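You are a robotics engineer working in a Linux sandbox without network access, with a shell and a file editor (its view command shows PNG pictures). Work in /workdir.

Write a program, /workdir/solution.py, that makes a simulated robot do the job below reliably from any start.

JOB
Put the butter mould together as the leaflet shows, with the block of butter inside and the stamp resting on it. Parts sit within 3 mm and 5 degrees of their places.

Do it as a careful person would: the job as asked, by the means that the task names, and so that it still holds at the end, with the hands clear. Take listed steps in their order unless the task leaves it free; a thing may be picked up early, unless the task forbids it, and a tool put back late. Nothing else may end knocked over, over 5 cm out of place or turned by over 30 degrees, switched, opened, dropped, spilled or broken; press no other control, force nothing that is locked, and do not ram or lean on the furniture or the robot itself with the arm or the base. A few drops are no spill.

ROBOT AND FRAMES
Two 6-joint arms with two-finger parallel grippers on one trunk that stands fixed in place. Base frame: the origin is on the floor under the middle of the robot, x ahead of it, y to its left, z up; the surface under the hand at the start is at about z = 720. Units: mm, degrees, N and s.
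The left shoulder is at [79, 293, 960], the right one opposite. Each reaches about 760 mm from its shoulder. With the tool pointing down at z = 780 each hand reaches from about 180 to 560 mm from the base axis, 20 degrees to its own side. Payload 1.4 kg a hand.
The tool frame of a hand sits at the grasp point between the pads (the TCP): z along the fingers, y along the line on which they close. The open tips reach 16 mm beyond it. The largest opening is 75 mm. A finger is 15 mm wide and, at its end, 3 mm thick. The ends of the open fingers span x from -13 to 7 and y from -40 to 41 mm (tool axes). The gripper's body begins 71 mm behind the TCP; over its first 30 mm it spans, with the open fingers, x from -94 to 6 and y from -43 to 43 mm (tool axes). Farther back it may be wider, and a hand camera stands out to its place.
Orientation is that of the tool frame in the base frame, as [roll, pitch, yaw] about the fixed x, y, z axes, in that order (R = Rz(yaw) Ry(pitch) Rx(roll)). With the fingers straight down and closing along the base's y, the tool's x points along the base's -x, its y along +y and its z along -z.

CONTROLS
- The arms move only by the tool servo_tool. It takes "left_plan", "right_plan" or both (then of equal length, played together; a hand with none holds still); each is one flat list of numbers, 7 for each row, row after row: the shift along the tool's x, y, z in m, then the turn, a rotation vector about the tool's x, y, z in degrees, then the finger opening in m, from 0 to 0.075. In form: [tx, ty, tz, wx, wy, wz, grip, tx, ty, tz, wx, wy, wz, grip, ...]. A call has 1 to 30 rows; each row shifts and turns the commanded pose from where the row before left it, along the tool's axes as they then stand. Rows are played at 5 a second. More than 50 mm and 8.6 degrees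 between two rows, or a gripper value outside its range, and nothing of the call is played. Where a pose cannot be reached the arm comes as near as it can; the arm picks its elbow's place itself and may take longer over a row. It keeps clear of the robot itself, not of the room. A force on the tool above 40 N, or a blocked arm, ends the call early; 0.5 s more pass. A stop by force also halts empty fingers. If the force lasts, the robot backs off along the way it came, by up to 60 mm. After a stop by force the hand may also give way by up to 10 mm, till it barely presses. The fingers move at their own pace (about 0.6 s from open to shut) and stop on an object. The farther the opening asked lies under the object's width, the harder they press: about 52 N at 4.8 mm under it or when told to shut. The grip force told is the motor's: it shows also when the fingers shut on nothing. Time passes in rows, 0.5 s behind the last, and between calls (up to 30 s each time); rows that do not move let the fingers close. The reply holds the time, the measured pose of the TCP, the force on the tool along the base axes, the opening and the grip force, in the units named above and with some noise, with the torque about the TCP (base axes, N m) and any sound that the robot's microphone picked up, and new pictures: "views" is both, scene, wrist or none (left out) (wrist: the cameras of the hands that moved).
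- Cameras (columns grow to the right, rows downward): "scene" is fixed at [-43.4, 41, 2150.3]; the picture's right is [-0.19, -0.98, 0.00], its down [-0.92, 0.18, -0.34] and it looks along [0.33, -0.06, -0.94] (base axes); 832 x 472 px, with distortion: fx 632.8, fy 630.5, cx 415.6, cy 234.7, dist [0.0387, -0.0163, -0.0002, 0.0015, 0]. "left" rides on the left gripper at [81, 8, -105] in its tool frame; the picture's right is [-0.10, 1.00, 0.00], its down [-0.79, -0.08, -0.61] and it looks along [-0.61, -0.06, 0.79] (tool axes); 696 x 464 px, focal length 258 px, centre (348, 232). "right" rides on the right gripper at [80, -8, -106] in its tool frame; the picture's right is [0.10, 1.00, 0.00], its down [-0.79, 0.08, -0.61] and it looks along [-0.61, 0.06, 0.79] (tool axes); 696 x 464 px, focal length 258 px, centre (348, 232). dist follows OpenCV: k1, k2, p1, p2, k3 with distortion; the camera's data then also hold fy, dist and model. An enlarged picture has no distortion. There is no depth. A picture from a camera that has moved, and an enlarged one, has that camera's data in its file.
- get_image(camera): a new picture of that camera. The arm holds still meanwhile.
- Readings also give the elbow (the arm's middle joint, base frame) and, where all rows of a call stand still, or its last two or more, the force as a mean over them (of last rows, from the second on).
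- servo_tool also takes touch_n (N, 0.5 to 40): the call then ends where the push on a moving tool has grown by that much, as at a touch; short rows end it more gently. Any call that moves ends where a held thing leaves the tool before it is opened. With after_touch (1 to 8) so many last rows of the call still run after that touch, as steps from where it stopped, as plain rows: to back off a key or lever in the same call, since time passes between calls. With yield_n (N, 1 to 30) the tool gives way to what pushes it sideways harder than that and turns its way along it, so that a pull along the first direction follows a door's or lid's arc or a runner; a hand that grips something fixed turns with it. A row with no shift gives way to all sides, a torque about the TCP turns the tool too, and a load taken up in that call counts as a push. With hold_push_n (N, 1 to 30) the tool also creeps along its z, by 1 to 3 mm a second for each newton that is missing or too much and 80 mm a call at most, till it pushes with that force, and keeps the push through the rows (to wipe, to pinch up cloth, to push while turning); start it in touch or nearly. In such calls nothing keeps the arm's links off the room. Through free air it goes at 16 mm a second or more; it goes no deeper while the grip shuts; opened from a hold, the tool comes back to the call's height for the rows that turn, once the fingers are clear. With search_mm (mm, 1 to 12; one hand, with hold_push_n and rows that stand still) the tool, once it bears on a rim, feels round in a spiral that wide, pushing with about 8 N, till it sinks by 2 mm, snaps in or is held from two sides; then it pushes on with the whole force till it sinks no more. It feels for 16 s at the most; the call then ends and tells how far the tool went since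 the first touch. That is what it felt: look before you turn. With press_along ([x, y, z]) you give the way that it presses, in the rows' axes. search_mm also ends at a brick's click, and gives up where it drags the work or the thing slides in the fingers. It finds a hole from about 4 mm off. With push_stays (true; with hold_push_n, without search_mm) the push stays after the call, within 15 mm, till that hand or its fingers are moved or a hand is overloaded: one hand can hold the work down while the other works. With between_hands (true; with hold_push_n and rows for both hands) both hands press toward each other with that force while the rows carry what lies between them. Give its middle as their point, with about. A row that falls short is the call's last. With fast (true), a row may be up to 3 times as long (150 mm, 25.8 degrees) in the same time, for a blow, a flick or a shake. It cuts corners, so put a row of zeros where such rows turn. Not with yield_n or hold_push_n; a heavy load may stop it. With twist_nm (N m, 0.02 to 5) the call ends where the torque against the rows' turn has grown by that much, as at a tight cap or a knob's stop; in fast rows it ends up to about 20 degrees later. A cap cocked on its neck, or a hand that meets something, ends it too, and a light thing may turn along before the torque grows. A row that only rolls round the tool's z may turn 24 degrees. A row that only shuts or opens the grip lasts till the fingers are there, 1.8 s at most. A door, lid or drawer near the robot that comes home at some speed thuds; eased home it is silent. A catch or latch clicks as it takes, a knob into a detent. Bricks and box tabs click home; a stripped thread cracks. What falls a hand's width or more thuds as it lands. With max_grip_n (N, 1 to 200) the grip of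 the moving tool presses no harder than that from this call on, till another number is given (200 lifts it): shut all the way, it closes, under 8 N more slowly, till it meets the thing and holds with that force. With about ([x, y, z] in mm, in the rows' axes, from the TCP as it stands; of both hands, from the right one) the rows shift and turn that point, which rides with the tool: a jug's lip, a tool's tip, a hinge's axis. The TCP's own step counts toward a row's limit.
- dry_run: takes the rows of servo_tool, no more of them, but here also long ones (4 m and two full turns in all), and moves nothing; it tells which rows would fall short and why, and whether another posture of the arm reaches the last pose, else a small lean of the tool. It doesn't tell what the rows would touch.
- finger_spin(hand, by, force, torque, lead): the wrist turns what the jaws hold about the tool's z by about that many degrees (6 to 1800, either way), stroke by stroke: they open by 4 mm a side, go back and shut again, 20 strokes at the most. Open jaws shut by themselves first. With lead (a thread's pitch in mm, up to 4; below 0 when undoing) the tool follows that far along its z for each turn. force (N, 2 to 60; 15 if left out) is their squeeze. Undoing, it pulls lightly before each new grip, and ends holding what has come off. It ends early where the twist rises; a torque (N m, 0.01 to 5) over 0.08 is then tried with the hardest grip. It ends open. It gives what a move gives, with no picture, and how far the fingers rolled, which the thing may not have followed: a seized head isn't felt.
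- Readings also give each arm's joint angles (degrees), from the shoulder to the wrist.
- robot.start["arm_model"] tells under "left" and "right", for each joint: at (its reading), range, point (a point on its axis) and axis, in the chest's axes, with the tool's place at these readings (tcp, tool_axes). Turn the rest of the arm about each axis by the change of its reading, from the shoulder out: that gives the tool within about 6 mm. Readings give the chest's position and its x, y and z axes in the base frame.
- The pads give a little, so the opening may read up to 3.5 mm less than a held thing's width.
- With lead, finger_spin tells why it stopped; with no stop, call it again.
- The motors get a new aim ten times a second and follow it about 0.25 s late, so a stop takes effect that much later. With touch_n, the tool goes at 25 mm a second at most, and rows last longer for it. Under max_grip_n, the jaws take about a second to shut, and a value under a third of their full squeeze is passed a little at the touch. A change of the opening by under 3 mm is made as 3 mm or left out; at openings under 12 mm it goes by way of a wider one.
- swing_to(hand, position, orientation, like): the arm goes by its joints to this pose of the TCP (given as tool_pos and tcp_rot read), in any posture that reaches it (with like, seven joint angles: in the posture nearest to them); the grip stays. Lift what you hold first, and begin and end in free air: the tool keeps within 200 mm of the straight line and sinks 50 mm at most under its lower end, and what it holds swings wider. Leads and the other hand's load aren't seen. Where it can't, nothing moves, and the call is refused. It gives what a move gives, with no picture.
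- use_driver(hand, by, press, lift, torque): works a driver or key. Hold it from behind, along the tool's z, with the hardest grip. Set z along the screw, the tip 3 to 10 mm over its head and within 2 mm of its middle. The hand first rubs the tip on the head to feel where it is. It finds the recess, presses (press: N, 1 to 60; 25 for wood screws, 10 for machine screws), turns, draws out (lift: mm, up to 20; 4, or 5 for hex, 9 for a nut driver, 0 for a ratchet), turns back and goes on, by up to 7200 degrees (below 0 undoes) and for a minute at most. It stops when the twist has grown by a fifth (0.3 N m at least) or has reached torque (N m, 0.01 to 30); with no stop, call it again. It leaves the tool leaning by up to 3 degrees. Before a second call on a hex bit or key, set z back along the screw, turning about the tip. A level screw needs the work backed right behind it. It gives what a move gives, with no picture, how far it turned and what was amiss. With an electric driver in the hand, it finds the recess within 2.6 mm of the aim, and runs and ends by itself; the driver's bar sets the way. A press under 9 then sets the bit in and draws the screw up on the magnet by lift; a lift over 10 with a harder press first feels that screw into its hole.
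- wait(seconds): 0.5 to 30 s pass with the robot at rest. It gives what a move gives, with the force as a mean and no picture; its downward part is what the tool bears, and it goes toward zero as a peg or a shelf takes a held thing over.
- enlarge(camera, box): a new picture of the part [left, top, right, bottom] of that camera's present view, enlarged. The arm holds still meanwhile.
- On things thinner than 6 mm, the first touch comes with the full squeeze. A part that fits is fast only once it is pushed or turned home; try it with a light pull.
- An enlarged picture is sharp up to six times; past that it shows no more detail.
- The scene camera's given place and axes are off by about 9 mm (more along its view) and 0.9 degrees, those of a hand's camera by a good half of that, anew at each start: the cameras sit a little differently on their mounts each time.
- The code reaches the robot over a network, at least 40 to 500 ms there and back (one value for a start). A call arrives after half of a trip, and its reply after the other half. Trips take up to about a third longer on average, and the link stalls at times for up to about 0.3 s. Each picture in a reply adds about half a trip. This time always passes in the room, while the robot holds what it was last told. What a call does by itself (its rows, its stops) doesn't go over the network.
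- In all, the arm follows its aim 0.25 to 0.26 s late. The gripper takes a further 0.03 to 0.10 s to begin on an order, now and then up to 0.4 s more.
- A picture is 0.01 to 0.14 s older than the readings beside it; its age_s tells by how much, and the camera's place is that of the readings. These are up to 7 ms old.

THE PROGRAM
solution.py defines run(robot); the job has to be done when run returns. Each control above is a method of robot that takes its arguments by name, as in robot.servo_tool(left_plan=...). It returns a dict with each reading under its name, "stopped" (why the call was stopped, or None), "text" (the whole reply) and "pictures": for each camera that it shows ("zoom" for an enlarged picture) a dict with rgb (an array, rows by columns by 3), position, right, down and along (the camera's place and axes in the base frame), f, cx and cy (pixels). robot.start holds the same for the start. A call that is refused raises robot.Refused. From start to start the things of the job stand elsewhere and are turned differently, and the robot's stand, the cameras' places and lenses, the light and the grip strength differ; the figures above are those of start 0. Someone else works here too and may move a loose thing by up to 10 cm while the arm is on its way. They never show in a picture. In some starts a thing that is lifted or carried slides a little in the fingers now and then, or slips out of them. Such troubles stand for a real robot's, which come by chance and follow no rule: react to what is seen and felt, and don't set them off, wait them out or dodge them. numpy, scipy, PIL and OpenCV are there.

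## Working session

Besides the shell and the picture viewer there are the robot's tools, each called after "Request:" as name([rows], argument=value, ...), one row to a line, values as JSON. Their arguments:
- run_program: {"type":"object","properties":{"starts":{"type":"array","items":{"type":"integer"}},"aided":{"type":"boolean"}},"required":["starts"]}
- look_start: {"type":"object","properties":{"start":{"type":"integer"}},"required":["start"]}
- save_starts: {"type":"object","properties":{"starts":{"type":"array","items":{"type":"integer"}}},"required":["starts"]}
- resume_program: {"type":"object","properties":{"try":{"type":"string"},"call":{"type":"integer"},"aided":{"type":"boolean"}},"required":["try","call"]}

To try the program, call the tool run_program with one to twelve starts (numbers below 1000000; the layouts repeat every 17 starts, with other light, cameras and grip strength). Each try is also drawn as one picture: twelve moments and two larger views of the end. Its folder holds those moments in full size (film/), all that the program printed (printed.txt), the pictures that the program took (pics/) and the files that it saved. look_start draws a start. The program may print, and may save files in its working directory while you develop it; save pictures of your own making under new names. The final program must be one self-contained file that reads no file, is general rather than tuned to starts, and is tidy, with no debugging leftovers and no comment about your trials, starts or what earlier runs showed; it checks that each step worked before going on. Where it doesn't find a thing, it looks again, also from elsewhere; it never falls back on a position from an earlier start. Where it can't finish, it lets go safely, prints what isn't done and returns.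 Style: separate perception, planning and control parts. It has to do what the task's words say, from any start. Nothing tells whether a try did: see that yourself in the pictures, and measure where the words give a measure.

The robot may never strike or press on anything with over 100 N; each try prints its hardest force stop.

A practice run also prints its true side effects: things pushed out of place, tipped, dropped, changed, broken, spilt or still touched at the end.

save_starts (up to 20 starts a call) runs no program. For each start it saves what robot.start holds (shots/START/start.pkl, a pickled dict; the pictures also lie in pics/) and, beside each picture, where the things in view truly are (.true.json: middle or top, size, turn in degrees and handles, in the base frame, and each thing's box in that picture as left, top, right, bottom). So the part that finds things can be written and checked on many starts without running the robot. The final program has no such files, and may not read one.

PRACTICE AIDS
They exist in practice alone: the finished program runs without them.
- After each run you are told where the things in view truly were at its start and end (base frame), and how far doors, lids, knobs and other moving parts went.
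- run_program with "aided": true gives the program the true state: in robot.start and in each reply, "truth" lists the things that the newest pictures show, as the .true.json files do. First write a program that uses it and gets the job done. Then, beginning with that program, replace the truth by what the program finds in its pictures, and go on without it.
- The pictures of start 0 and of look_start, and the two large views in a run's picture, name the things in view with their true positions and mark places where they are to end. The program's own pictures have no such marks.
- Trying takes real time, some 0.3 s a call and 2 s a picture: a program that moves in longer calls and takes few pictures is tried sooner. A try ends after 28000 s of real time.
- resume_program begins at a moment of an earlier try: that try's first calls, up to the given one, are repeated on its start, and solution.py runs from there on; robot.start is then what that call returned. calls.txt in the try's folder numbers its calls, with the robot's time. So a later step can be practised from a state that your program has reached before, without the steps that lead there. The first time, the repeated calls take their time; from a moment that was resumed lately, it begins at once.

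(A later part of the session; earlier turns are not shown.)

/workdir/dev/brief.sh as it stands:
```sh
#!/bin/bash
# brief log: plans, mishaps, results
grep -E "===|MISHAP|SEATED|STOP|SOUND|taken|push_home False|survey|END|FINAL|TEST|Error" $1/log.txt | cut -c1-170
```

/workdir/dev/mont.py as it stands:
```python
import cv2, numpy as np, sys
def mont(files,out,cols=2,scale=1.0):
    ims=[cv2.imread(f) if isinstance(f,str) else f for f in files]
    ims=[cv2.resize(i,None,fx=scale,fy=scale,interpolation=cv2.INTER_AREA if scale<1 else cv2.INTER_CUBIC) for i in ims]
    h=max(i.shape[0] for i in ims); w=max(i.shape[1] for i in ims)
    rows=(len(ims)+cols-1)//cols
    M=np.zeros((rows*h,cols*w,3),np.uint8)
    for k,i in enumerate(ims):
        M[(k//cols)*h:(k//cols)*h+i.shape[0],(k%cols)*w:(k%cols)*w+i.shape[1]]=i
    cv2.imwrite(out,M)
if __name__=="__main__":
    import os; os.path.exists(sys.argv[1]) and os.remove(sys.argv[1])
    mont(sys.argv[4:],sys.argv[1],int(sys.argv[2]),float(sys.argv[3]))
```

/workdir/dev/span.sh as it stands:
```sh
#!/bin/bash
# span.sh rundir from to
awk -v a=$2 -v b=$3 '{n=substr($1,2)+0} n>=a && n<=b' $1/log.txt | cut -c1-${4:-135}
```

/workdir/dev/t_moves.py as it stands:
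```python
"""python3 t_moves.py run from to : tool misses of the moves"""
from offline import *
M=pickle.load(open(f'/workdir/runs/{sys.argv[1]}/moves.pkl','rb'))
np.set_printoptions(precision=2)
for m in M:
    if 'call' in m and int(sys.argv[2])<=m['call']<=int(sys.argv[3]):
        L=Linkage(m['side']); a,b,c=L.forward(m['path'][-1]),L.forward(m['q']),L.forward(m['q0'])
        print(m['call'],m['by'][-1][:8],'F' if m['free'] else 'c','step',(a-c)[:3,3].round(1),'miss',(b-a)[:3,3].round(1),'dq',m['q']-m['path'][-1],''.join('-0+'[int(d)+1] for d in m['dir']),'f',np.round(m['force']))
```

Request:
run_program(starts=[1040,1041,1042,1043,1044,1045,1048,1049,1050,1052,1053,1056])

```text
start 1040: the program ran to its end; ended at 591 s after 310 calls; force stops 0; side effects: none; picture: runs/058_start1040/film.png
truly, at the start (base frame, mm): butter mould base middle [487.0, 50.0, 731.0], turned 173.0 degrees; grooved side board middle [614.0, 312.0, 763.0], turned -104.0 degrees; dark end board middle [384.0, 261.0, 758.0], turned -100.0 degrees; grooved side board middle [537.0, 331.0, 763.0], turned -104.0 degrees; dark end board middle [395.0, 320.0, 758.0], turned -100.0 degrees; mould hoop middle [621.0, -243.0, 728.0], turned 79.0 degrees; block of cold butter middle [367.0, -486.0, 743.0], turned -145.0 degrees; butter stamp middle [561.0, -468.0, 749.0], turned 97.0 degrees; short board rack middle [390.0, 291.0, 732.0], turned -10.0 degrees; long board rack middle [575.0, 321.0, 732.0], turned -104.0 degrees; butter slab middle [376.0, -220.0, 725.0], turned -88.0 degrees
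truly, at the end (base frame, mm): butter mould base middle [488.0, 51.0, 731.0], turned 172.0 degrees; grooved side board middle [483.0, 17.0, 767.0], turned 172.0 degrees; dark end board middle [436.0, 57.0, 772.0], turned 172.0 degrees; grooved side board middle [492.0, 84.0, 767.0], turned -8.0 degrees; dark end board middle [539.0, 43.0, 772.0], turned 172.0 degrees; mould hoop middle [487.0, 50.0, 794.0], turned 172.0 degrees; block of cold butter middle [487.0, 52.0, 765.0], turned 172.0 degrees; butter stamp middle [487.0, 51.0, 817.0], turned 172.0 degrees; short board rack middle [391.0, 295.0, 732.0], turned -11.0 degrees; butter slab middle [376.0, -220.0, 725.0], turned -88.0 degrees; long board rack middle [579.0, 320.0, 732.0], turned -103.0 degrees
The mould is put together.

start 1041: the program ran to its end; ended at 717 s after 440 calls; force stops 0; side effects: none; picture: runs/058_start1041/film.png
truly, at the start (base frame, mm): butter mould base middle [485.0, 19.0, 731.0], turned 172.0 degrees; grooved side board middle [608.0, 262.0, 763.0], turned -100.0 degrees; dark end board middle [397.0, 165.0, 758.0], turned -58.0 degrees; grooved side board middle [530.0, 276.0, 763.0], turned -100.0 degrees; dark end board middle [366.0, 216.0, 758.0], turned -58.0 degrees; mould hoop middle [553.0, -147.0, 728.0], turned -2.0 degrees; block of cold butter middle [488.0, -282.0, 743.0], turned 58.0 degrees; butter stamp middle [404.0, -434.0, 749.0], turned -43.0 degrees; short board rack middle [382.0, 190.0, 732.0], turned 32.0 degrees; butter slab middle [397.0, -194.0, 725.0], turned -89.0 degrees; long board rack middle [569.0, 269.0, 732.0], turned -100.0 degrees
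truly, at the end (base frame, mm): butter mould base middle [481.0, 19.0, 731.0], turned 173.0 degrees; grooved side board middle [477.0, -14.0, 767.0], turned 173.0 degrees; dark end board middle [533.0, 12.0, 772.0], turned -7.0 degrees; grooved side board middle [485.0, 52.0, 767.0], turned -7.0 degrees; dark end board middle [429.0, 25.0, 772.0], turned 173.0 degrees; mould hoop middle [481.0, 19.0, 794.0], turned -7.0 degrees; block of cold butter middle [480.0, 21.0, 765.0], turned -7.0 degrees; butter stamp middle [480.0, 20.0, 817.0], turned -7.0 degrees; butter slab middle [397.0, -194.0, 725.0], turned -89.0 degrees; short board rack middle [381.0, 191.0, 732.0], turned 32.0 degrees; long board rack middle [569.0, 269.0, 732.0], turned -100.0 degrees
Planning anew: the side board lies otherwise than thought
The mould is put together.

start 1042: the program ran to its end; ended at 530 s after 340 calls; force stops 0; side effects: none; picture: runs/058_start1042/film.png
truly, at the start (base frame, mm): butter mould base middle [434.0, 125.0, 731.0], turned -170.0 degrees; grooved side board middle [540.0, 369.0, 763.0], turned -62.0 degrees; dark end board middle [358.0, 270.0, 758.0], turned -90.0 degrees; grooved side board middle [470.0, 331.0, 763.0], turned -62.0 degrees; dark end board middle [358.0, 330.0, 758.0], turned -90.0 degrees; mould hoop middle [562.0, -239.0, 728.0], turned 94.0 degrees; block of cold butter middle [492.0, -31.0, 743.0], turned -79.0 degrees; butter stamp middle [400.0, -344.0, 749.0], turned 103.0 degrees; short board rack middle [358.0, 300.0, 732.0], turned 0.0 degrees; butter slab middle [381.0, -191.0, 725.0], turned -85.0 degrees; long board rack middle [505.0, 350.0, 732.0], turned -62.0 degrees
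truly, at the end (base frame, mm): butter mould base middle [430.0, 123.0, 731.0], turned -169.0 degrees; grooved side board middle [436.0, 90.0, 767.0], turned -169.0 degrees; dark end board middle [481.0, 132.0, 772.0], turned -170.0 degrees; grooved side board middle [424.0, 156.0, 767.0], turned 11.0 degrees; dark end board middle [379.0, 113.0, 772.0], turned -169.0 degrees; mould hoop middle [430.0, 123.0, 794.0], turned -169.0 degrees; block of cold butter middle [430.0, 123.0, 765.0], turned 10.0 degrees; butter stamp middle [431.0, 123.0, 817.0], turned -171.0 degrees; short board rack middle [358.0, 300.0, 732.0], turned 0.0 degrees; long board rack middle [505.0, 350.0, 732.0], turned -61.0 degrees; butter slab middle [381.0, -191.0, 725.0], turned -85.0 degrees
The mould is put together.

start 1043: the program ran to its end; ended at 634 s after 362 calls; force stops 0; side effects: none; picture: runs/058_start1043/film.png
truly, at the start (base frame, mm): butter mould base middle [443.0, 58.0, 731.0], turned 149.0 degrees; grooved side board middle [688.0, 313.0, 763.0], turned -77.0 degrees; dark end board middle [322.0, 254.0, 758.0], turned -93.0 degrees; grooved side board middle [610.0, 295.0, 763.0], turned -77.0 degrees; dark end board middle [325.0, 314.0, 758.0], turned -93.0 degrees; mould hoop middle [344.0, -379.0, 728.0], turned -69.0 degrees; block of cold butter middle [590.0, -128.0, 743.0], turned 140.0 degrees; butter stamp middle [550.0, -258.0, 749.0], turned 62.0 degrees; short board rack middle [323.0, 284.0, 732.0], turned -3.0 degrees; butter slab middle [349.0, -198.0, 725.0], turned -93.0 degrees; long board rack middle [649.0, 304.0, 732.0], turned -77.0 degrees
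truly, at the end (base frame, mm): butter mould base middle [440.0, 59.0, 731.0], turned 149.0 degrees; grooved side board middle [457.0, 88.0, 767.0], turned -31.0 degrees; dark end board middle [484.0, 32.0, 772.0], turned -32.0 degrees; grooved side board middle [422.0, 30.0, 767.0], turned 149.0 degrees; dark end board middle [395.0, 86.0, 772.0], turned -31.0 degrees; mould hoop middle [439.0, 59.0, 794.0], turned -31.0 degrees; block of cold butter middle [440.0, 60.0, 765.0], turned 148.0 degrees; butter stamp middle [438.0, 60.0, 817.0], turned 149.0 degrees; short board rack middle [323.0, 284.0, 732.0], turned -4.0 degrees; butter slab middle [349.0, -198.0, 725.0], turned -93.0 degrees; long board rack middle [637.0, 307.0, 732.0], turned -74.0 degrees
The mould is put together.

start 1044: the program ran to its end; ended at 783 s after 414 calls; force stops 0; side effects: none; picture: runs/058_start1044/film.png
truly, at the start (base frame, mm): butter mould base middle [468.0, 64.0, 731.0], turned -171.0 degrees; grooved side board middle [651.0, 295.0, 763.0], turned -89.0 degrees; dark end board middle [477.0, 329.0, 758.0], turned -79.0 degrees; grooved side board middle [571.0, 294.0, 763.0], turned -89.0 degrees; dark end board middle [465.0, 388.0, 758.0], turned -79.0 degrees; mould hoop middle [585.0, -289.0, 728.0], turned 155.0 degrees; block of cold butter middle [531.0, -152.0, 743.0], turned -11.0 degrees; butter stamp middle [366.0, -318.0, 749.0], turned -63.0 degrees; butter slab middle [381.0, -160.0, 725.0], turned -89.0 degrees; short board rack middle [471.0, 358.0, 732.0], turned 11.0 degrees; long board rack middle [611.0, 295.0, 732.0], turned -89.0 degrees
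truly, at the end (base frame, mm): butter mould base middle [454.0, 34.0, 731.0], turned -170.0 degrees; grooved side board middle [460.0, 1.0, 767.0], turned -170.0 degrees; dark end board middle [505.0, 43.0, 772.0], turned -170.0 degrees; grooved side board middle [448.0, 67.0, 767.0], turned 10.0 degrees; dark end board middle [402.0, 25.0, 772.0], turned -170.0 degrees; mould hoop middle [455.0, 34.0, 794.0], turned -170.0 degrees; block of cold butter middle [454.0, 34.0, 765.0], turned 10.0 degrees; butter stamp middle [453.0, 35.0, 817.0], turned 10.0 degrees; short board rack middle [472.0, 355.0, 732.0], turned 10.0 degrees; butter slab middle [381.0, -160.0, 725.0], turned -89.0 degrees; long board rack middle [607.0, 297.0, 732.0], turned -90.0 degrees
The mould is put together.

start 1045: the program ran to its end; ended at 1874 s after 812 calls; force stops 0; side effects: none; picture: runs/058_start1045/film.png
truly, at the start (base frame, mm): butter mould base middle [520.0, -124.0, 731.0], turned -4.0 degrees; grooved side board middle [676.0, 82.0, 763.0], turned -95.0 degrees; dark end board middle [442.0, 158.0, 758.0], turned -121.0 degrees; grooved side board middle [596.0, 89.0, 763.0], turned -95.0 degrees; dark end board middle [473.0, 210.0, 758.0], turned -121.0 degrees; mould hoop middle [586.0, -418.0, 728.0], turned 45.0 degrees; block of cold butter middle [340.0, -141.0, 743.0], turned -116.0 degrees; butter stamp middle [350.0, -525.0, 749.0], turned -88.0 degrees; butter slab middle [378.0, -327.0, 725.0], turned -94.0 degrees; short board rack middle [458.0, 184.0, 732.0], turned -31.0 degrees; long board rack middle [636.0, 86.0, 732.0], turned -95.0 degrees
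truly, at the end (base frame, mm): butter mould base middle [531.0, -152.0, 731.0], turned 21.0 degrees; grooved side board middle [518.0, -122.0, 767.0], turned 21.0 degrees; dark end board middle [482.0, -172.0, 772.0], turned -159.0 degrees; grooved side board middle [542.0, -184.0, 767.0], turned -159.0 degrees; dark end board middle [579.0, -135.0, 772.0], turned -159.0 degrees; mould hoop middle [530.0, -153.0, 794.0], turned 21.0 degrees; butter stamp middle [531.0, -153.0, 817.0], turned 21.0 degrees; butter slab middle [378.0, -327.0, 725.0], turned -94.0 degrees; short board rack middle [458.0, 184.0, 732.0], turned -31.0 degrees
Planning anew: the base has moved
Planning anew: the fingers did not close on the long rack
Planning anew: the side board lies otherwise than thought
Planning anew: the end board is not in its seat
Planning anew: the end board lies otherwise than thought
Planning anew: no hand has a way to make the next step
Planning anew: no hand has a way to make the next step
Planning anew: no hand has a way to make the next step
Planning anew: no hand has a way to make the next step
Planning anew: no hand has a way to make the next step
Planning anew: no hand has a way to make the next step
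The mould is put together.

start 1048: the program ran to its end; ended at 921 s after 460 calls; force stops 0; side effects: bm butter broken; picture: runs/058_start1048/film.png
truly, at the start (base frame, mm): butter mould base middle [530.0, -120.0, 731.0], turned -121.0 degrees; grooved side board middle [691.0, 196.0, 763.0], turned -68.0 degrees; dark end board middle [497.0, 141.0, 758.0], turned -91.0 degrees; grooved side board middle [617.0, 165.0, 763.0], turned -68.0 degrees; dark end board middle [498.0, 201.0, 758.0], turned -91.0 degrees; mould hoop middle [605.0, -445.0, 728.0], turned -83.0 degrees; block of cold butter middle [358.0, -274.0, 743.0], turned 87.0 degrees; butter stamp middle [475.0, -516.0, 749.0], turned -91.0 degrees; butter slab middle [444.0, -338.0, 725.0], turned -92.0 degrees; short board rack middle [498.0, 171.0, 732.0], turned -1.0 degrees
truly, at the end (base frame, mm): butter mould base middle [465.0, -42.0, 731.0], turned -103.0 degrees; grooved side board middle [432.0, -35.0, 767.0], turned 77.0 degrees; dark end board middle [453.0, -93.0, 772.0], turned -103.0 degrees; grooved side board middle [497.0, -50.0, 767.0], turned -103.0 degrees; dark end board middle [476.0, 9.0, 772.0], turned -103.0 degrees; mould hoop middle [464.0, -42.0, 794.0], turned -103.0 degrees; block of cold butter middle [355.0, -274.0, 743.0], turned 88.0 degrees; butter stamp middle [475.0, -516.0, 749.0], turned -91.0 degrees; butter slab middle [444.0, -338.0, 725.0], turned -92.0 degrees; short board rack middle [498.0, 171.0, 732.0], turned -1.0 degrees
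Planning anew: the hoop left the fingers
Planning anew: the fingers did not close on the butter
Planning anew: the fingers did not close on the butter
Planning anew: the butter is not where it was
Planning anew: the fingers did not close on the butter
Planning anew: the fingers did not close on the butter
Planning anew: the fingers did not close on the butter
Planning anew: the fingers did not close on the butter
Not in place: butter, stamp

start 1049: the program ran to its end; ended at 639 s after 381 calls; force stops 0; side effects: none; picture: runs/058_start1049/film.png
truly, at the start (base frame, mm): butter mould base middle [511.0, -216.0, 731.0], turned 89.0 degrees; grooved side board middle [538.0, 210.0, 763.0], turned -101.0 degrees; dark end board middle [317.0, 173.0, 758.0], turned -58.0 degrees; grooved side board middle [460.0, 226.0, 763.0], turned -101.0 degrees; dark end board middle [285.0, 224.0, 758.0], turned -58.0 degrees; mould hoop middle [502.0, -475.0, 728.0], turned 33.0 degrees; block of cold butter middle [261.0, -68.0, 743.0], turned -81.0 degrees; butter stamp middle [286.0, -512.0, 749.0], turned -78.0 degrees; short board rack middle [301.0, 198.0, 732.0], turned 32.0 degrees; butter slab middle [283.0, -234.0, 725.0], turned -96.0 degrees; long board rack middle [499.0, 218.0, 732.0], turned -101.0 degrees
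truly, at the end (base frame, mm): butter mould base middle [510.0, -215.0, 731.0], turned 89.0 degrees; grooved side board middle [476.0, -215.0, 767.0], turned 89.0 degrees; dark end board middle [510.0, -164.0, 772.0], turned -91.0 degrees; grooved side board middle [543.0, -217.0, 767.0], turned -91.0 degrees; dark end board middle [508.0, -268.0, 772.0], turned -92.0 degrees; mould hoop middle [510.0, -216.0, 794.0], turned 89.0 degrees; block of cold butter middle [509.0, -215.0, 765.0], turned -91.0 degrees; butter stamp middle [511.0, -217.0, 817.0], turned 88.0 degrees; butter slab middle [283.0, -234.0, 725.0], turned -96.0 degrees; short board rack middle [300.0, 203.0, 732.0], turned 33.0 degrees; long board rack middle [497.0, 218.0, 732.0], turned -101.0 degrees
The mould is put together.

start 1050: the program ran to its end; ended at 804 s after 429 calls; force stops 0; side effects: none; picture: runs/058_start1050/film.png
truly, at the start (base frame, mm): butter mould base middle [529.0, -204.0, 731.0], turned -48.0 degrees; grooved side board middle [761.0, -21.0, 763.0], turned -162.0 degrees; dark end board middle [549.0, 64.0, 758.0], turned -148.0 degrees; grooved side board middle [736.0, 55.0, 763.0], turned -162.0 degrees; dark end board middle [600.0, 96.0, 758.0], turned -148.0 degrees; mould hoop middle [352.0, -561.0, 728.0], turned -72.0 degrees; block of cold butter middle [297.0, -120.0, 743.0], turned 67.0 degrees; butter stamp middle [392.0, -395.0, 749.0], turned -153.0 degrees; butter slab middle [271.0, -273.0, 725.0], turned -130.0 degrees; short board rack middle [575.0, 80.0, 732.0], turned -58.0 degrees
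truly, at the end (base frame, mm): butter mould base middle [448.0, -139.0, 731.0], turned -95.0 degrees; grooved side board middle [482.0, -143.0, 767.0], turned -95.0 degrees; dark end board middle [443.0, -192.0, 772.0], turned -95.0 degrees; grooved side board middle [415.0, -137.0, 767.0], turned 85.0 degrees; dark end board middle [454.0, -88.0, 772.0], turned -95.0 degrees; mould hoop middle [448.0, -140.0, 794.0], turned -95.0 degrees; block of cold butter middle [449.0, -139.0, 765.0], turned 85.0 degrees; butter stamp middle [448.0, -140.0, 817.0], turned -95.0 degrees; butter slab middle [271.0, -273.0, 725.0], turned -130.0 degrees
The mould is put together.

start 1052: the program ran to its end; ended at 580 s after 339 calls; force stops 0; side effects: none; picture: runs/058_start1052/film.png
truly, at the start (base frame, mm): butter mould base middle [498.0, -53.0, 731.0], turned 150.0 degrees; grooved side board middle [554.0, 213.0, 763.0], turned -85.0 degrees; dark end board middle [392.0, 172.0, 758.0], turned -62.0 degrees; grooved side board middle [474.0, 207.0, 763.0], turned -85.0 degrees; dark end board middle [363.0, 225.0, 758.0], turned -62.0 degrees; mould hoop middle [614.0, -381.0, 728.0], turned -151.0 degrees; block of cold butter middle [439.0, -275.0, 750.0], turned 71.0 degrees; butter stamp middle [432.0, -431.0, 749.0], turned -18.0 degrees; short board rack middle [377.0, 198.0, 732.0], turned 28.0 degrees; butter slab middle [370.0, -298.0, 725.0], turned -86.0 degrees; long board rack middle [514.0, 210.0, 732.0], turned -85.0 degrees
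truly, at the end (base frame, mm): butter mould base middle [497.0, -53.0, 731.0], turned 149.0 degrees; grooved side board middle [480.0, -81.0, 767.0], turned 149.0 degrees; dark end board middle [452.0, -26.0, 772.0], turned -31.0 degrees; grooved side board middle [515.0, -24.0, 767.0], turned -31.0 degrees; dark end board middle [542.0, -79.0, 772.0], turned -31.0 degrees; mould hoop middle [498.0, -53.0, 794.0], turned -31.0 degrees; block of cold butter middle [496.0, -52.0, 765.0], turned -31.0 degrees; butter stamp middle [498.0, -52.0, 817.0], turned 149.0 degrees; butter slab middle [370.0, -298.0, 725.0], turned -86.0 degrees; short board rack middle [377.0, 199.0, 732.0], turned 28.0 degrees; long board rack middle [518.0, 210.0, 732.0], turned -85.0 degrees
The mould is put together.

start 1053: the program ran to its end; ended at 799 s after 377 calls; force stops 0; side effects: none; picture: runs/058_start1053/film.png
truly, at the start (base frame, mm): butter mould base middle [493.0, -63.0, 731.0], turned -30.0 degrees; grooved side board middle [589.0, 154.0, 763.0], turned -111.0 degrees; dark end board middle [410.0, 160.0, 758.0], turned -74.0 degrees; grooved side board middle [514.0, 183.0, 763.0], turned -111.0 degrees; dark end board middle [394.0, 218.0, 758.0], turned -74.0 degrees; mould hoop middle [674.0, -479.0, 728.0], turned -130.0 degrees; block of cold butter middle [475.0, -350.0, 750.0], turned -94.0 degrees; butter stamp middle [346.0, -473.0, 749.0], turned 97.0 degrees; butter slab middle [407.0, -323.0, 725.0], turned -83.0 degrees; short board rack middle [402.0, 189.0, 732.0], turned 16.0 degrees
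truly, at the end (base frame, mm): butter mould base middle [490.0, -62.0, 731.0], turned -29.0 degrees; grooved side board middle [473.0, -91.0, 767.0], turned 151.0 degrees; dark end board middle [535.0, -88.0, 772.0], turned -30.0 degrees; grooved side board middle [506.0, -33.0, 767.0], turned -29.0 degrees; dark end board middle [444.0, -37.0, 772.0], turned -30.0 degrees; mould hoop middle [489.0, -62.0, 794.0], turned -29.0 degrees; block of cold butter middle [488.0, -62.0, 765.0], turned -30.0 degrees; butter stamp middle [490.0, -62.0, 817.0], turned 150.0 degrees; butter slab middle [407.0, -323.0, 725.0], turned -83.0 degrees; short board rack middle [402.0, 189.0, 732.0], turned 16.0 degrees; long board rack middle [555.0, 167.0, 732.0], turned -112.0 degrees
Planning anew: the stamp left the fingers
The mould is put together.

start 1056: the program ran to its end; ended at 858 s after 451 calls; force stops 0; side effects: none; picture: runs/058_start1056/film.png
truly, at the start (base frame, mm): butter mould base middle [629.0, -29.0, 731.0], turned -108.0 degrees; grooved side board middle [780.0, 175.0, 763.0], turned -167.0 degrees; dark end board middle [510.0, 117.0, 758.0], turned -97.0 degrees; grooved side board middle [762.0, 253.0, 763.0], turned -167.0 degrees; dark end board middle [517.0, 177.0, 758.0], turned -97.0 degrees; mould hoop middle [401.0, -367.0, 728.0], turned 131.0 degrees; block of cold butter middle [364.0, -94.0, 751.0], turned -41.0 degrees; butter stamp middle [207.0, -198.0, 749.0], turned -137.0 degrees; butter slab middle [328.0, -35.0, 725.0], turned -122.0 degrees; short board rack middle [513.0, 147.0, 732.0], turned -7.0 degrees
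truly, at the end (base frame, mm): butter mould base middle [628.0, -29.0, 731.0], turned -109.0 degrees; grooved side board middle [660.0, -39.0, 767.0], turned -109.0 degrees; dark end board middle [610.0, -78.0, 772.0], turned -109.0 degrees; grooved side board middle [596.0, -18.0, 767.0], turned 71.0 degrees; dark end board middle [645.0, 21.0, 772.0], turned -109.0 degrees; mould hoop middle [627.0, -29.0, 794.0], turned 71.0 degrees; block of cold butter middle [628.0, -29.0, 765.0], turned 72.0 degrees; butter stamp middle [627.0, -27.0, 817.0], turned -109.0 degrees; whey pail middle [494.0, -639.0, 790.0], turned -131.0 degrees; short board rack middle [513.0, 148.0, 732.0], turned -7.0 degrees
Planning anew: the hoop has moved
The mould is put together.
```

```bash
cd /workdir; sh dev/brief.sh runs/058_start1048 | cut -c1-200 | tail -32; sh dev/brief.sh runs/058_start1045 | cut -c1-170
```

```text
[193 420s] === PLAN end board left cost 1.0 [ -5.6   0.   49.7   0.  -30.    0. ] SEAT [52.  0.]
[205 437s]  taken, width 9.0 N 57.3 in hand [-2.2 -0.  -2.1  0.1 -0.4  0.1]
[251 522s]  SEATED end board
[251 522s] === PLAN hoop right cost 4.1 [-73.1  -4.9  21.6  15.7 -15.7  89. ] SEAT [0. 0.]
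[266 551s]  taken, width 11.2 N 57.9 in hand [-0.1  2.7  2.8  0.4 -0.2 -0.1]
[267 554s] STOP servo_tool stopped in row 5 (right hand): the held thing left the tool; the commanded pose is now the measured one []
[267 554s] MISHAP the hoop left the fingers in travel
[277 563s]  survey 125 lost []
[277 563s] === PLAN hoop right cost 4.1 [ 73.1   4.9  21.6 -15.7 -15.7 -89. ] SEAT [0. 0.]
[295 597s]  taken, width 11.2 N 57.8 in hand [ 0.1 -3.3  0.3 -0.3  0.1  0.1]
[338 670s]  SEATED hoop
[338 670s] === PLAN butter right cost 2.2 [  4.   -0.   50.4  15.7  -0.  179.3] SEAT [0. 0.]
[352 697s] MISHAP the fingers did not close on the butter in take
[357 706s]  survey 154 lost []
[357 706s] === PLAN butter right cost 2.2 [ -4.    0.   50.4   0.  -10.    0. ] SEAT [0. 0.]
[369 734s] MISHAP the fingers did not close on the butter in take
[374 745s]  survey 164 lost []
[374 745s] === PLAN butter right cost 4.2 [  4.   -0.   50.4  15.7  -0.  179.3] SEAT [0. 0.]
[379 758s] MISHAP the butter is not where it was in take
[387 766s]  survey 185 lost []
[387 766s] === PLAN butter right cost 4.2 [ -4.    0.   50.4   0.  -10.    0. ] SEAT [0. 0.]
[401 794s] MISHAP the fingers did not close on the butter in take
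[409 804s]  survey 203 lost []
[409 804s] === PLAN butter right cost 4.2 [  4.   -0.   50.4  15.7  -0.  179.3] SEAT [0. 0.]
[421 832s] MISHAP the fingers did not close on the butter in take
[426 843s]  survey 213 lost []
[426 843s] === PLAN butter right cost 6.2 [ -4.    0.   50.4   0.  -10.    0. ] SEAT [0. 0.]
[439 871s] MISHAP the fingers did not close on the butter in take
[444 880s]  survey 224 lost []
[444 880s] === PLAN butter right cost 6.2 [  4.   -0.   50.4  15.7  -0.  179.3] SEAT [0. 0.]
[458 910s] MISHAP the fingers did not close on the butter in take
[460 921s] END real 2010 s cpu 171 s
[21 8s]  survey 23 lost []
[21 8s] === PLAN base right cost 34.1 [-33.   0.  31.   0.   0.   0.] TABLE [523.2 -97.1] [21.8 23. ] z
[27 60s] MISHAP the base has moved in take
[33 72s]  survey 33 lost []
[33 72s] === PLAN base right cost 36.0 [-33.   0.  31.   0.   0.   0.] TABLE [ 532.1 -135.2] [36.  31.3] z
[43 112s]  taken, width 53.7 N 52.7 in hand [-0.5  0.  -2.2  0.   0.3  0. ]
[48 122s] === PLAN side board right cost 5.4 [  42.7   -0.    55.4  -89.2    4.  -154.5] SEAT [ -0.  -33.5]
[60 160s]  taken, width 11.4 N 53.0 in hand [ 1.2  0.2 -2.1  0.3 -0.7  0.2]
[98 227s]  SEATED side board
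[98 227s] === PLAN long rack left cost 18.2 [ -6.5 -40.2  27.    8.4 -49.9  -3.9] TABLE [625.8 109.3] [ 21.6 111.7] z
[128 322s] MISHAP the fingers did not close on the long rack in take
[133 334s]  survey 65 lost []
[133 334s] === PLAN side board left cost 21.6 [ -6.2  17.5  76.9  33.6 -64.   75.5] SHOVE [545.4  36.8] [152.4   0. ] z
[153 404s]  survey 92 lost []
[153 404s] === PLAN side board left cost 17.9 [ 12.  -15.6  78.7 -50.7  -4.3 -46.6] SHOVE [535.3  74.8] [149.8   0. ] z
[156 436s] MISHAP the side board lies otherwise than thought in _advance
[157 439s] === PLAN side board left cost 21.3 [  6.1  21.   78.8  48.7 -21.   30.2] SHOVE [535.   63.7] [152.3   0. ] z
[183 508s]  survey 120 lost []
[183 508s] === PLAN side board left cost 19.5 [ -6.5  23.7  73.4  -9.4 -59.6 162.9] SHOVE [535.8  60.7] [148.5   0. ] z
[210 590s]  survey 148 lost []
[210 590s] === PLAN side board left cost 15.4 [-15.1  21.6  74.   36.4 -32.3  54.5] SHOVE [501.2  86.1] [156.3   0. ] z
[231 655s]  survey 176 lost []
[231 655s] === PLAN side board right cost 14.9 [  15.    21.7   95.4   -7.1   72.6 -109.2] SHOVE [499.5 136.1] [139.8   0. ] z
[250 721s]  survey 203 lost []
[250 721s] === PLAN side board right cost 15.0 [  74.5   -0.2   45.6  -74.9    8.4 -160.7] TABLE [441.1   5.6] [206.1 116.6] z
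[294 841s]  taken, width 11.7 N 52.7 in hand [-1.6  0.5  2.5  0.1 -0.7 -0.4]
[302 861s] === PLAN side board right cost 1.6 [ -4.    0.   60.4   0.  -10.    0. ] SEAT [ 0.  33.5]
[315 887s]  taken, width 11.4 N 53.0 in hand [1.  0.4 0.4 0.5 0.3 0.1]
[340 933s]  SEATED side board
[340 933s] === PLAN end board left cost 2.9 [  6.2  -0.   48.7  61.6  -0.  169.1] SEAT [-52.   0.]
[353 960s]  taken, width 9.0 N 53.3 in hand [ 0.9  0.4 -0.   0.4  0.  -0.1]
[375 1012s]  > push_home False
[394 1056s]  > push_home False
[439 1144s]  SEATED end board
[439 1144s] === PLAN end board left cost 6.4 [ -1.3  -0.   53.4  90.   -0.  155.9] SEAT [52.  0.]
[452 1168s]  taken, width 9.0 N 52.8 in hand [-0.9  0.2  1.7  0.1  0.2 -0.2]
[486 1240s] MISHAP the end board is not in its seat in _see_mould
[499 1256s]  survey 307 lost ['end board']
[506 1275s]  survey 319 lost ['end board']
[514 1293s]  survey 331 lost ['end board']
[522 1311s]  survey 343 lost []
[522 1311s] === ONWARD end board left cost 0.5  SEAT [52.  0.]
[553 1389s]  > push_home False
[615 1522s]  SEATED end board
[615 1522s] === PLAN end board right cost 15.8 [-36.4  22.3  26.    0.6 -95.   36.8] SHOVE [ 396.5 -178.5] [89.8  0. ] x
[622 1545s] MISHAP the end board lies otherwise than thought in _advance
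[623 1548s] === PLAN end board right cost 0.1 [  7.  -0.  52.   0.   0. 180.] SEAT [-52.   0.]
[644 1583s]  taken, width 9.0 N 53.0 in hand [-1.4 -1.1 10.5 -0.1  0.2  1.7]
[682 1650s]  SEATED end board
[682 1650s] === PLAN hoop right cost 3.7 [73.1 -4.  22.4  7.9 -7.9 89.8] SEAT [0. 0.]
[694 1672s]  taken, width 11.1 N 52.9 in hand [-0.1  2.6  3.2  0.3  0.3  0.1]
[715 1709s]  SEATED hoop
[715 1709s] === PLAN butter right cost 2.2 [ -4.    0.   50.4   0.  -10.    0. ] SEAT [0. 0.]
[727 1732s]  taken, width 47.1 N 8.0 in hand [ 1.4 -0.   0.7 -0.  -0.9 -0. ]
[759 1781s]  SEATED butter
[759 1781s] === PLAN stamp right cost 0.2 [  4.   -0.   53.4  15.7  -0.  179.3] SEAT [0. 0.]
[773 1807s]  taken, width 28.8 N 53.6 in hand [-1.1  0.1  0.9  0.1  0.1 -0.1]
[796 1848s]  SEATED stamp
[796 1848s] === PLAN NO WAY
[796 1848s] MISHAP no hand has a way to make the next step in _advance
[800 1855s]  survey 470 lost []
[800 1855s] === PLAN NO WAY
[800 1855s] MISHAP no hand has a way to make the next step in _advance
[803 1855s]  survey 476 lost []
[803 1855s] === PLAN NO WAY
[803 1855s] MISHAP no hand has a way to make the next step in _advance
[806 1855s]  survey 482 lost []
[806 1855s] === PLAN NO WAY
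[806 1855s] MISHAP no hand has a way to make the next step in _advance
[809 1855s]  survey 488 lost []
[809 1855s] === PLAN NO WAY
[809 1855s] MISHAP no hand has a way to make the next step in _advance
[812 1855s]  survey 494 lost []
[812 1855s] === PLAN NO WAY
[812 1855s] MISHAP no hand has a way to make the next step in _advance
[812 1855s] END real 3789 s cpu 416 s
```

```bash
cd /workdir && sh dev/span.sh runs/058_start1048 338 370 160; sed -n 348,356p runs/058_start1048/calls.txt | cut -c1-300; grep -h "taken, width 4[0-9]" runs/0[45]*/log.txt | awk '{print $5, $7}' | sort -n | awk '{printf "%s/%s ", $1,$2}'
```

```text
[338 670s]    look 145 r B=0.89 S=0.97 S=0.99 E=0.88 E=0.94 H=0.95 
[338 670s]   REL [-0.2  0.5 -0.   0.1 -0.1  0.1] base [465.6 -46.6] -103.1
[338 670s]  SEATED hoop
[338 670s] === PLAN butter right cost 2.2 [  4.   -0.   50.4  15.7  -0.  179.3] SEAT [0. 0.]
[341 678s]    look 146 r Bu=1.00 
[343 680s]    look 147 r Bu=0.97 
[348 688s]    look 148 r Bu=0.99 
[352 697s] MISHAP the fingers did not close on the butter in take
[352 697s]  > rise
[352 697s]  > rise
[357 706s]    look 149 s B=0.86 LR=0.94 S=0.90 S=0.86 SR=0.80 E=1.00 E=1.00 H=0.88 Lf=0.98 Bu=0.93 St=0.83 Sl=0.87 
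[357 706s]    look 150 l B=0.85 LR=0.98 S=0.99 S=0.96 SR=0.96 E=0.95 E=0.98 H=0.98 Lf=0.97 Bu=0.55 St=0.89 Sl=1.00 
[357 706s]    look 151 r B=0.87 LR=0.89 S=1.00 S=0.97 SR=0.94 E=0.96 E=0.98 H=0.99 Lf=0.87 Bu=0.82 St=0.99 Sl=0.92 
[357 706s]  find butter False   
[357 706s]  pail [array([ 914., -652.])]
[357 706s]  survey 154 lost []
[357 706s] === PLAN butter right cost 2.2 [ -4.    0.   50.4   0.  -10.    0. ] SEAT [0. 0.]
[360 722s]    look 155 r Bu=0.82 
[362 724s]    look 156 r Bu=0.74 
[365 728s]    look 157 r Bu=0.51 
[366 728s]    look 158 r Bu=0.66 
[369 734s] MISHAP the fingers did not close on the butter in take
[369 734s]  > rise
[369 734s]  > rise
348 688.5 s enlarge
349 692.3 s servo_tool
350 694.1 s servo_tool
351 695.3 s servo_tool
352 696.7 s servo_tool
353 701.9 s servo_tool
354 705.8 s servo_tool
355 705.9 s get_image
356 706.2 s get_image
44.4/2.9 45.6/7.8 45.6/8.7 45.8/12.4 45.8/9.1 46.0/12.2 46.6/8.9 46.6/9.1 46.7/9.8 46.8/8.3 46.8/8.9 46.8/9.6 46.9/7.6 46.9/8.0 46.9/8.2 46.9/9.1 46.9/9.1 47.0/6.9 47.0/7.3 47.0/7.4 47.0/7.4 47.0/7.4 47.0/7.6 47.0/7.6 47.0/7.7 47.0/7.7 47.0/7.9 47.0/8.4 47.0/8.5 47.0/8.8 47.1/6.9 47.1/7.1 47.1/7.2 47.1/7.4 47.1/7.8 47.1/7.8 47.1/8.0 47.1/8.1 47.2/6.7 47.2/7.2 47.2/7.3 47.2/7.6 47.2/7.9 47.2/8.9 47.3/5.9 47.5/5.9 47.5/5.9 47.5/6.4 47.6/5.1 47.6/5.2 47.6/5.6 47.6/5.6 47.6/5.9 47.6/6.0 47.7/5.0 48.4/2.8 48.4/3.0 48.5/2.5 48.5/3.2 48.5/3.2 48.6/2.2 48.6/2.2 48.6/2.4 48.6/2.6 48.6/2.6 48.6/2.7 48.6/2.7 
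```

```bash
cd /workdir/dev && python3 mont.py /tmp/m.png 2 1 ../runs/058_start1048/ov_148.jpg ../runs/058_start1048/ov_157.jpg ../runs/058_start1048/ov_146.jpg ../runs/058_start1048/ov_155.jpg; tail -12 harness.py; python3 t_moves.py 058_start1048 338 353; grep -l "taken, width 4[45]\|taken, width 46.0" ../runs/0[45]*/log.txt | while read f; do echo $f $(grep "taken, width 4" $f | cut -c1-50); done; cat t_grip3.py
```

```text
    t=time.time()
    try:
        if 'RESUME' in globals():
            job,CALLS[0],COUNT[0]=loads(base64.b64decode(RESUME),Spy(robot)); job.mishaps.clear(); job.world.__dict__.setdefault('fixtures',[]); job.run()
        else: _run(Spy(robot))
    except Enough: print('ENOUGH')
    except Exception: log(traceback.format_exc()); print('CRASH',traceback.format_exc()[-600:])
    try:
        B=[t for t in STATE['truth'] if t['name']==NAMES['base']][0]; F=inverse(shift(*B['centre'][:2])@turn('z',B['yaw']))
        log('FINAL',*['%s%s%.0f'%(SHORT[k],apply(F,t['centre']),(t['yaw']-B['yaw']+90)%360-90) for k in ('side board','end board','hoop','butter','stamp') for t in STATE['truth'] if t['name']==NAMES[k]])
    except Exception: pass
    pickle.dump(MOVES,open('moves.pkl','wb')); log('END real %.0f s cpu %.0f s'%(time.time()-t,time.process_time()))
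340 travel F step [-103.6 -318.6   -9.9] miss [4.7 1.8 5.8] dq [ 0.5  -0.49 -0.84  0.39  0.42 -0.12] --+--- f [ 3.  1. -1.]
342 _glide F step [ -7.4   0.6 -46.9] miss [-0.2 -0.6 -0.6] dq [-0.01 -0.05  0.26 -0.26  0.16 -0.42] +++-++ f [-0. -0.  0.]
344 _settle F step [-0.6  2.3 -8.9] miss [ 1.8 -1.5  0.4] dq [-0.31  0.22 -0.46  0.17  0.03  0.23] +++-++ f [ 0. -0.  1.]
345 _settle F step [-1.8  1.5  9.5] miss [ 1.1 -0.8  0.4] dq [-0.17  0.12 -0.27  0.15  0.01 -0.15] +--++- f [ 0. -1. -2.]
346 _settle F step [ -1.2   0.8 -10.3] miss [ 1.1 -0.2  0.1] dq [ 0.01 -0.   -0.   -0.18  0.13 -0.34] +++-+- f [0. 0. 0.]
347 _glide c step [ -1.1   3.1 -28.2] miss [ 0.9 -1.5 -0.2] dq [-0.28  0.19 -0.23  0.11  0.06 -0.19] +++-++ f [ 0. -1.  1.]
353 _glide c step [  0.9   0.1 121.1] miss [-0.4  0.1 -1.2] dq [ 0.08  0.1   0.17 -0.18  0.09  0.03] +--+++ f [ 0. -0. -2.]
../runs/044_start121/log.txt [596 1362s] taken, width 47.6 N 5.1 in hand [ 1.3 [636 1444s] taken, width 44.4 N 2.9 in hand [-0.8 [662 1496s] taken, width 48.6 N 2.6 in hand [ 15. [688 1550s] taken, width 48.6 N 2.7 in hand [ 0.2
../runs/053_start1014/log.txt [352 821s] taken, width 45.8 N 12.4 in hand [ 1.
../runs/053_start1017/log.txt [325 594s] taken, width 46.0 N 12.2 in hand [-1.8
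../runs/058_start1041/log.txt [309 513s] taken, width 45.6 N 7.8 in hand [-0.5
../runs/058_start1042/log.txt [268 424s] taken, width 45.8 N 9.1 in hand [-2.1
../runs/058_start1043/log.txt [262 469s] taken, width 45.6 N 8.7 in hand [-0.8
class Stop(BaseException): pass
def run(robot):
    job=Job(Spy(robot)); job._step_back(); job._locate(); w,P,S=job.world,job.planner,job.skills
    key=round(float(robot.start['pictures']['scene']['position'][0]),1); mode=KEYS[key]
    b=w.all(BUTTER)[0]
    for _ in range(3):
        takes=P._takes(b)
        side=min(takes,key=lambda s:takes[s].cost.min()); h=takes[side]; i=h.cost.argmin()
        c=Carry(0,b,side,h.taken[i],h.held[i],h.width[i]); arm=S.arms[side]
        try: S._reach_for(c,75); break
        except Mishap as e: job._step_back(); job._locate()
    out=[]
    def rows(op,f=200,n=3,note=True):
        t=arm.reply['time_s']; w0=arm.width; arm.opening=op; arm._play([arm.aim]*n,max_grip_n=f)
        if note: out.append('%.1f>%.2f@%g:%.1f/%.1f%s(%.1f)'%(w0,op,f,arm.width,arm.squeeze,'!' if arm.reply['stopped'] else '',arm.reply['time_s']-t))
    def rel(aim,d=0.3): return arm.width-round(arm.width-aim)+d
    F=[]; home=w.hands[side].pose; rng=np.random.default_rng(1)
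    for k in range(TRIALS):
        if k%3==2:
            try: S._glide(side,[home@shift(y=rng.uniform(-3,3))@turn('z',rng.uniform(-4,4))@turn('x',rng.uniform(-3,3))],6)
            except Mishap: pass
        if k==1: MODES[mode](rows,rel,arm); robot.wait(seconds=30); robot.wait(seconds=30); rows(arm.opening,int(mode[1:])); rows(75,200,1,False)
        MODES[mode](rows,rel,arm); F.append(arm.squeeze); bad=arm.squeeze<0.5*2.3*(49.6-arm.width)-0.4; rows(75,200,1,False); out.append('\n')
        if bad: break
    open('trials.txt','w').write(' '.join(out))
    print('mode',mode,'trials',k+1,'BROKEN' if bad else 'ok','F',np.percentile(F,[0,10,50,90,100]),'stops',sum('!' in o for o in out)); S.rise(side)
```

View /tmp/m.png

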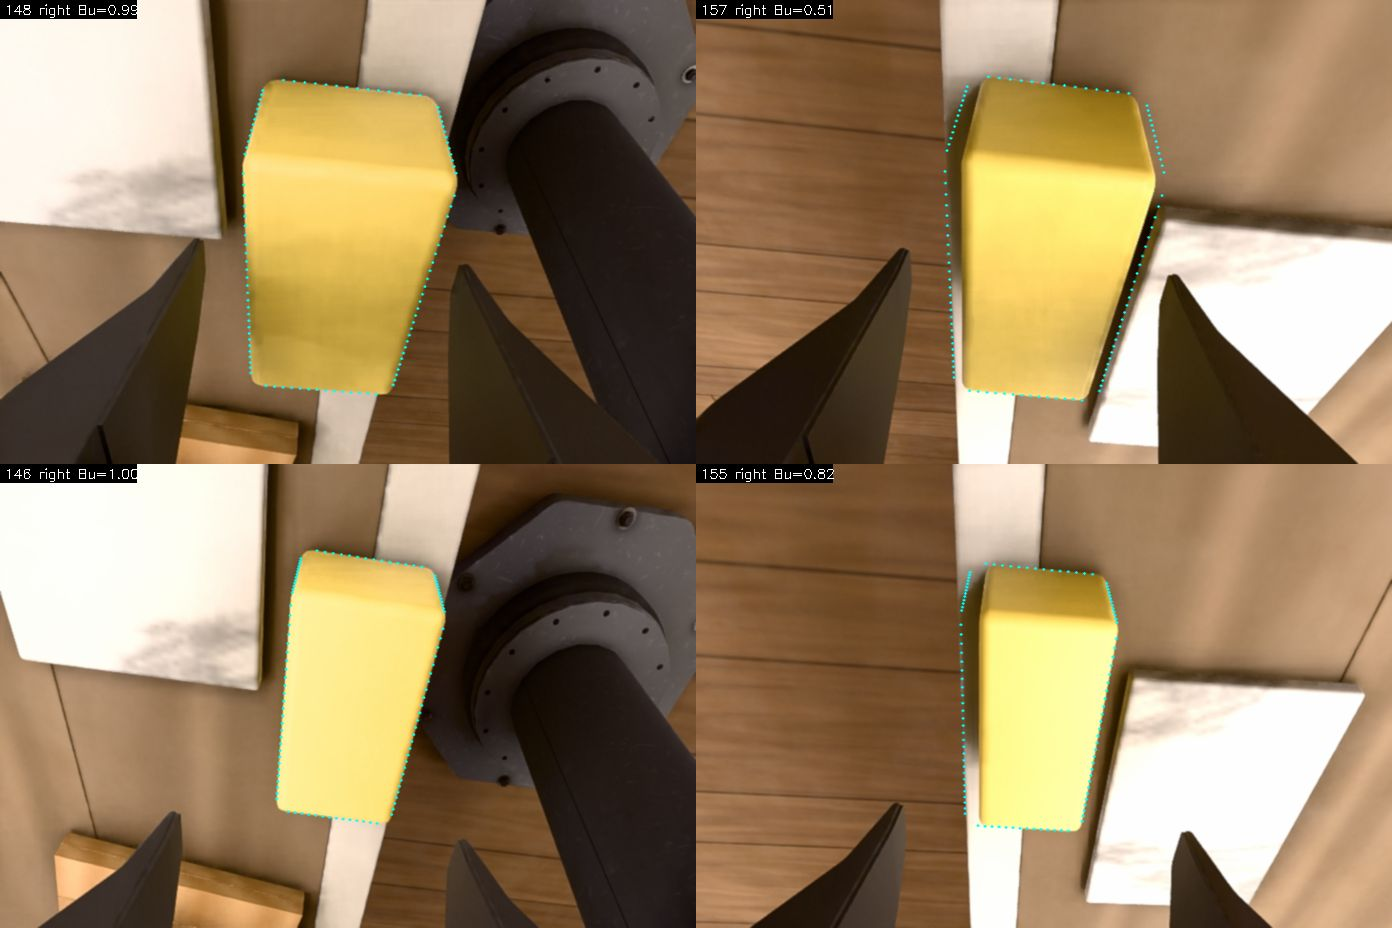

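```bash
cd /workdir && ls runs/*/trials.txt | tr '\n' ' '; for f in runs/*/trials.txt; do d=$(dirname $f); echo $d $(grep -h mode $d/printed.txt | cut -c1-150); done; cat dev/t_grip2.py | tail -22; cat dev/keys.py; ls /tmp/*.py
```

```text
runs/046_start0/trials.txt runs/046_start1/trials.txt runs/046_start10/trials.txt runs/046_start11/trials.txt runs/046_start2/trials.txt runs/046_start3/trials.txt runs/046_start4/trials.txt runs/046_start5/trials.txt runs/046_start6/trials.txt runs/046_start7/trials.txt runs/046_start8/trials.txt runs/046_start9/trials.txt runs/047_start0/trials.txt runs/047_start1/trials.txt runs/047_start10/trials.txt runs/047_start12/trials.txt runs/047_start13/trials.txt runs/047_start14/trials.txt runs/047_start15/trials.txt runs/047_start16/trials.txt runs/047_start2/trials.txt runs/047_start4/trials.txt runs/047_start5/trials.txt runs/047_start6/trials.txt runs/046_start0 mode A trials 38 BROKEN F [0.1 2.6 5. 5.7 7. ] stops 5
runs/046_start1 mode B trials 50 ok F [1.9 2.4 2.9 3.4 4.1] stops 1
runs/046_start10 mode E trials 27 BROKEN F [3.9 4.6 8.4 8.8 9.2] stops 0
runs/046_start11 mode F trials 50 ok F [2.3 2.6 2.8 3.3 4. ] stops 0
runs/046_start2 mode C trials 50 ok F [4.1 5.7 6.2 6.8 8. ] stops 41
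runs/046_start3 mode D trials 50 ok F [ 5.8 6.2 6.4 9.6 10.3] stops 0
runs/046_start4 mode E trials 50 ok F [6.8 7.2 8. 8.3 8.9] stops 0
runs/046_start5 mode F trials 50 ok F [2.5 2.9 3.9 5. 5.4] stops 0
runs/046_start6 mode A trials 50 ok F [2.2 2.4 3. 3.3 3.6] stops 1
runs/046_start7 mode B trials 50 ok F [2.3 2.3 3.1 3.6 4. ] stops 1
runs/046_start8 mode C trials 50 ok F [5.8 6.1 6.6 7. 7.3] stops 47
runs/046_start9 mode D trials 50 ok F [5.8 6.2 6.5 7.2 9.3] stops 0
runs/047_start0 mode D10 trials 100 ok F [ 5.4 6.4 8. 9.3 15. ] stops 0
runs/047_start1 mode D8 trials 100 ok F [ 4.8 6.3 8.2 10.1 14.9] stops 0
runs/047_start10 mode D10 trials 100 ok F [ 6.2 7.1 8.4 9.5 10.4] stops 0
runs/047_start12 mode D10 trials 100 ok F [ 5.7 6.6 8.2 9.1 10.4] stops 0
runs/047_start13 mode D10 trials 100 ok F [ 5.6 6.4 9.4 13.8 15.9] stops 0
runs/047_start14 mode D10 trials 100 ok F [ 6.7 7.8 8.8 10. 10.8] stops 0
runs/047_start15 mode D10 trials 100 ok F [ 5.6 7. 8.4 9.6 10.8] stops 0
runs/047_start16 mode D8 trials 100 ok F [ 4.5 5.6 8. 9.4 14.5] stops 0
runs/047_start2 mode D8 trials 100 ok F [ 4.5 5.8 7.5 9. 14.7] stops 0
runs/047_start4 mode D12 trials 100 ok F [ 6.4 7.7 10.7 11.9 18.3] stops 0
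runs/047_start5 mode D12 trials 100 ok F [ 7. 7.5 9.6 12.1 17.1] stops 0
runs/047_start6 mode D12 trials 100 ok F [ 7.1 7.7 11.4 12.4 15. ] stops 0
import numpy as np
def run(robot):
    def rows(*ops,**k):
        r=robot.servo_tool(right_plan=[x for op in ops for x in (0,0,0,0,0,0,op/1000)],**k)
        return r['right_grip_width']
    def grid(): 
        d=[rows(op)-op for op in (75,71,67,63,60,57)]; return '%+.2f'%((max(d)+min(d))/2)
    print('start',grid())
    for k in range(2):
        a=rows(40.3+k*0.4,max_grip_n=3); rows(75,max_grip_n=200); g=grid()
        print(a,g,'shut',rows(0),grid())
    rows(0,75); print('one call',grid())
    rows(5,75); print('via 5',grid())
import pickle,sys
K={round(float(pickle.load(open('/workdir/shots/%s/start.pkl'%a.split(':')[0],'rb'))['pictures']['scene']['position'][0]),1):a.split(':')[1] for a in sys.argv[1:]}
print('KEYS=%r'%K)
/tmp/a.py
/tmp/cap.py
/tmp/cp.py
/tmp/e.py
/tmp/e1.py
/tmp/e2.py
/tmp/g.py
/tmp/m.py
/tmp/m2.py
/tmp/m3.py
/tmp/mk.py
/tmp/mv.py
/tmp/post.py
/tmp/rel.py
/tmp/resume_data.py
/tmp/sh.py
/tmp/t.py
/tmp/t2.py
/tmp/t27.py
```

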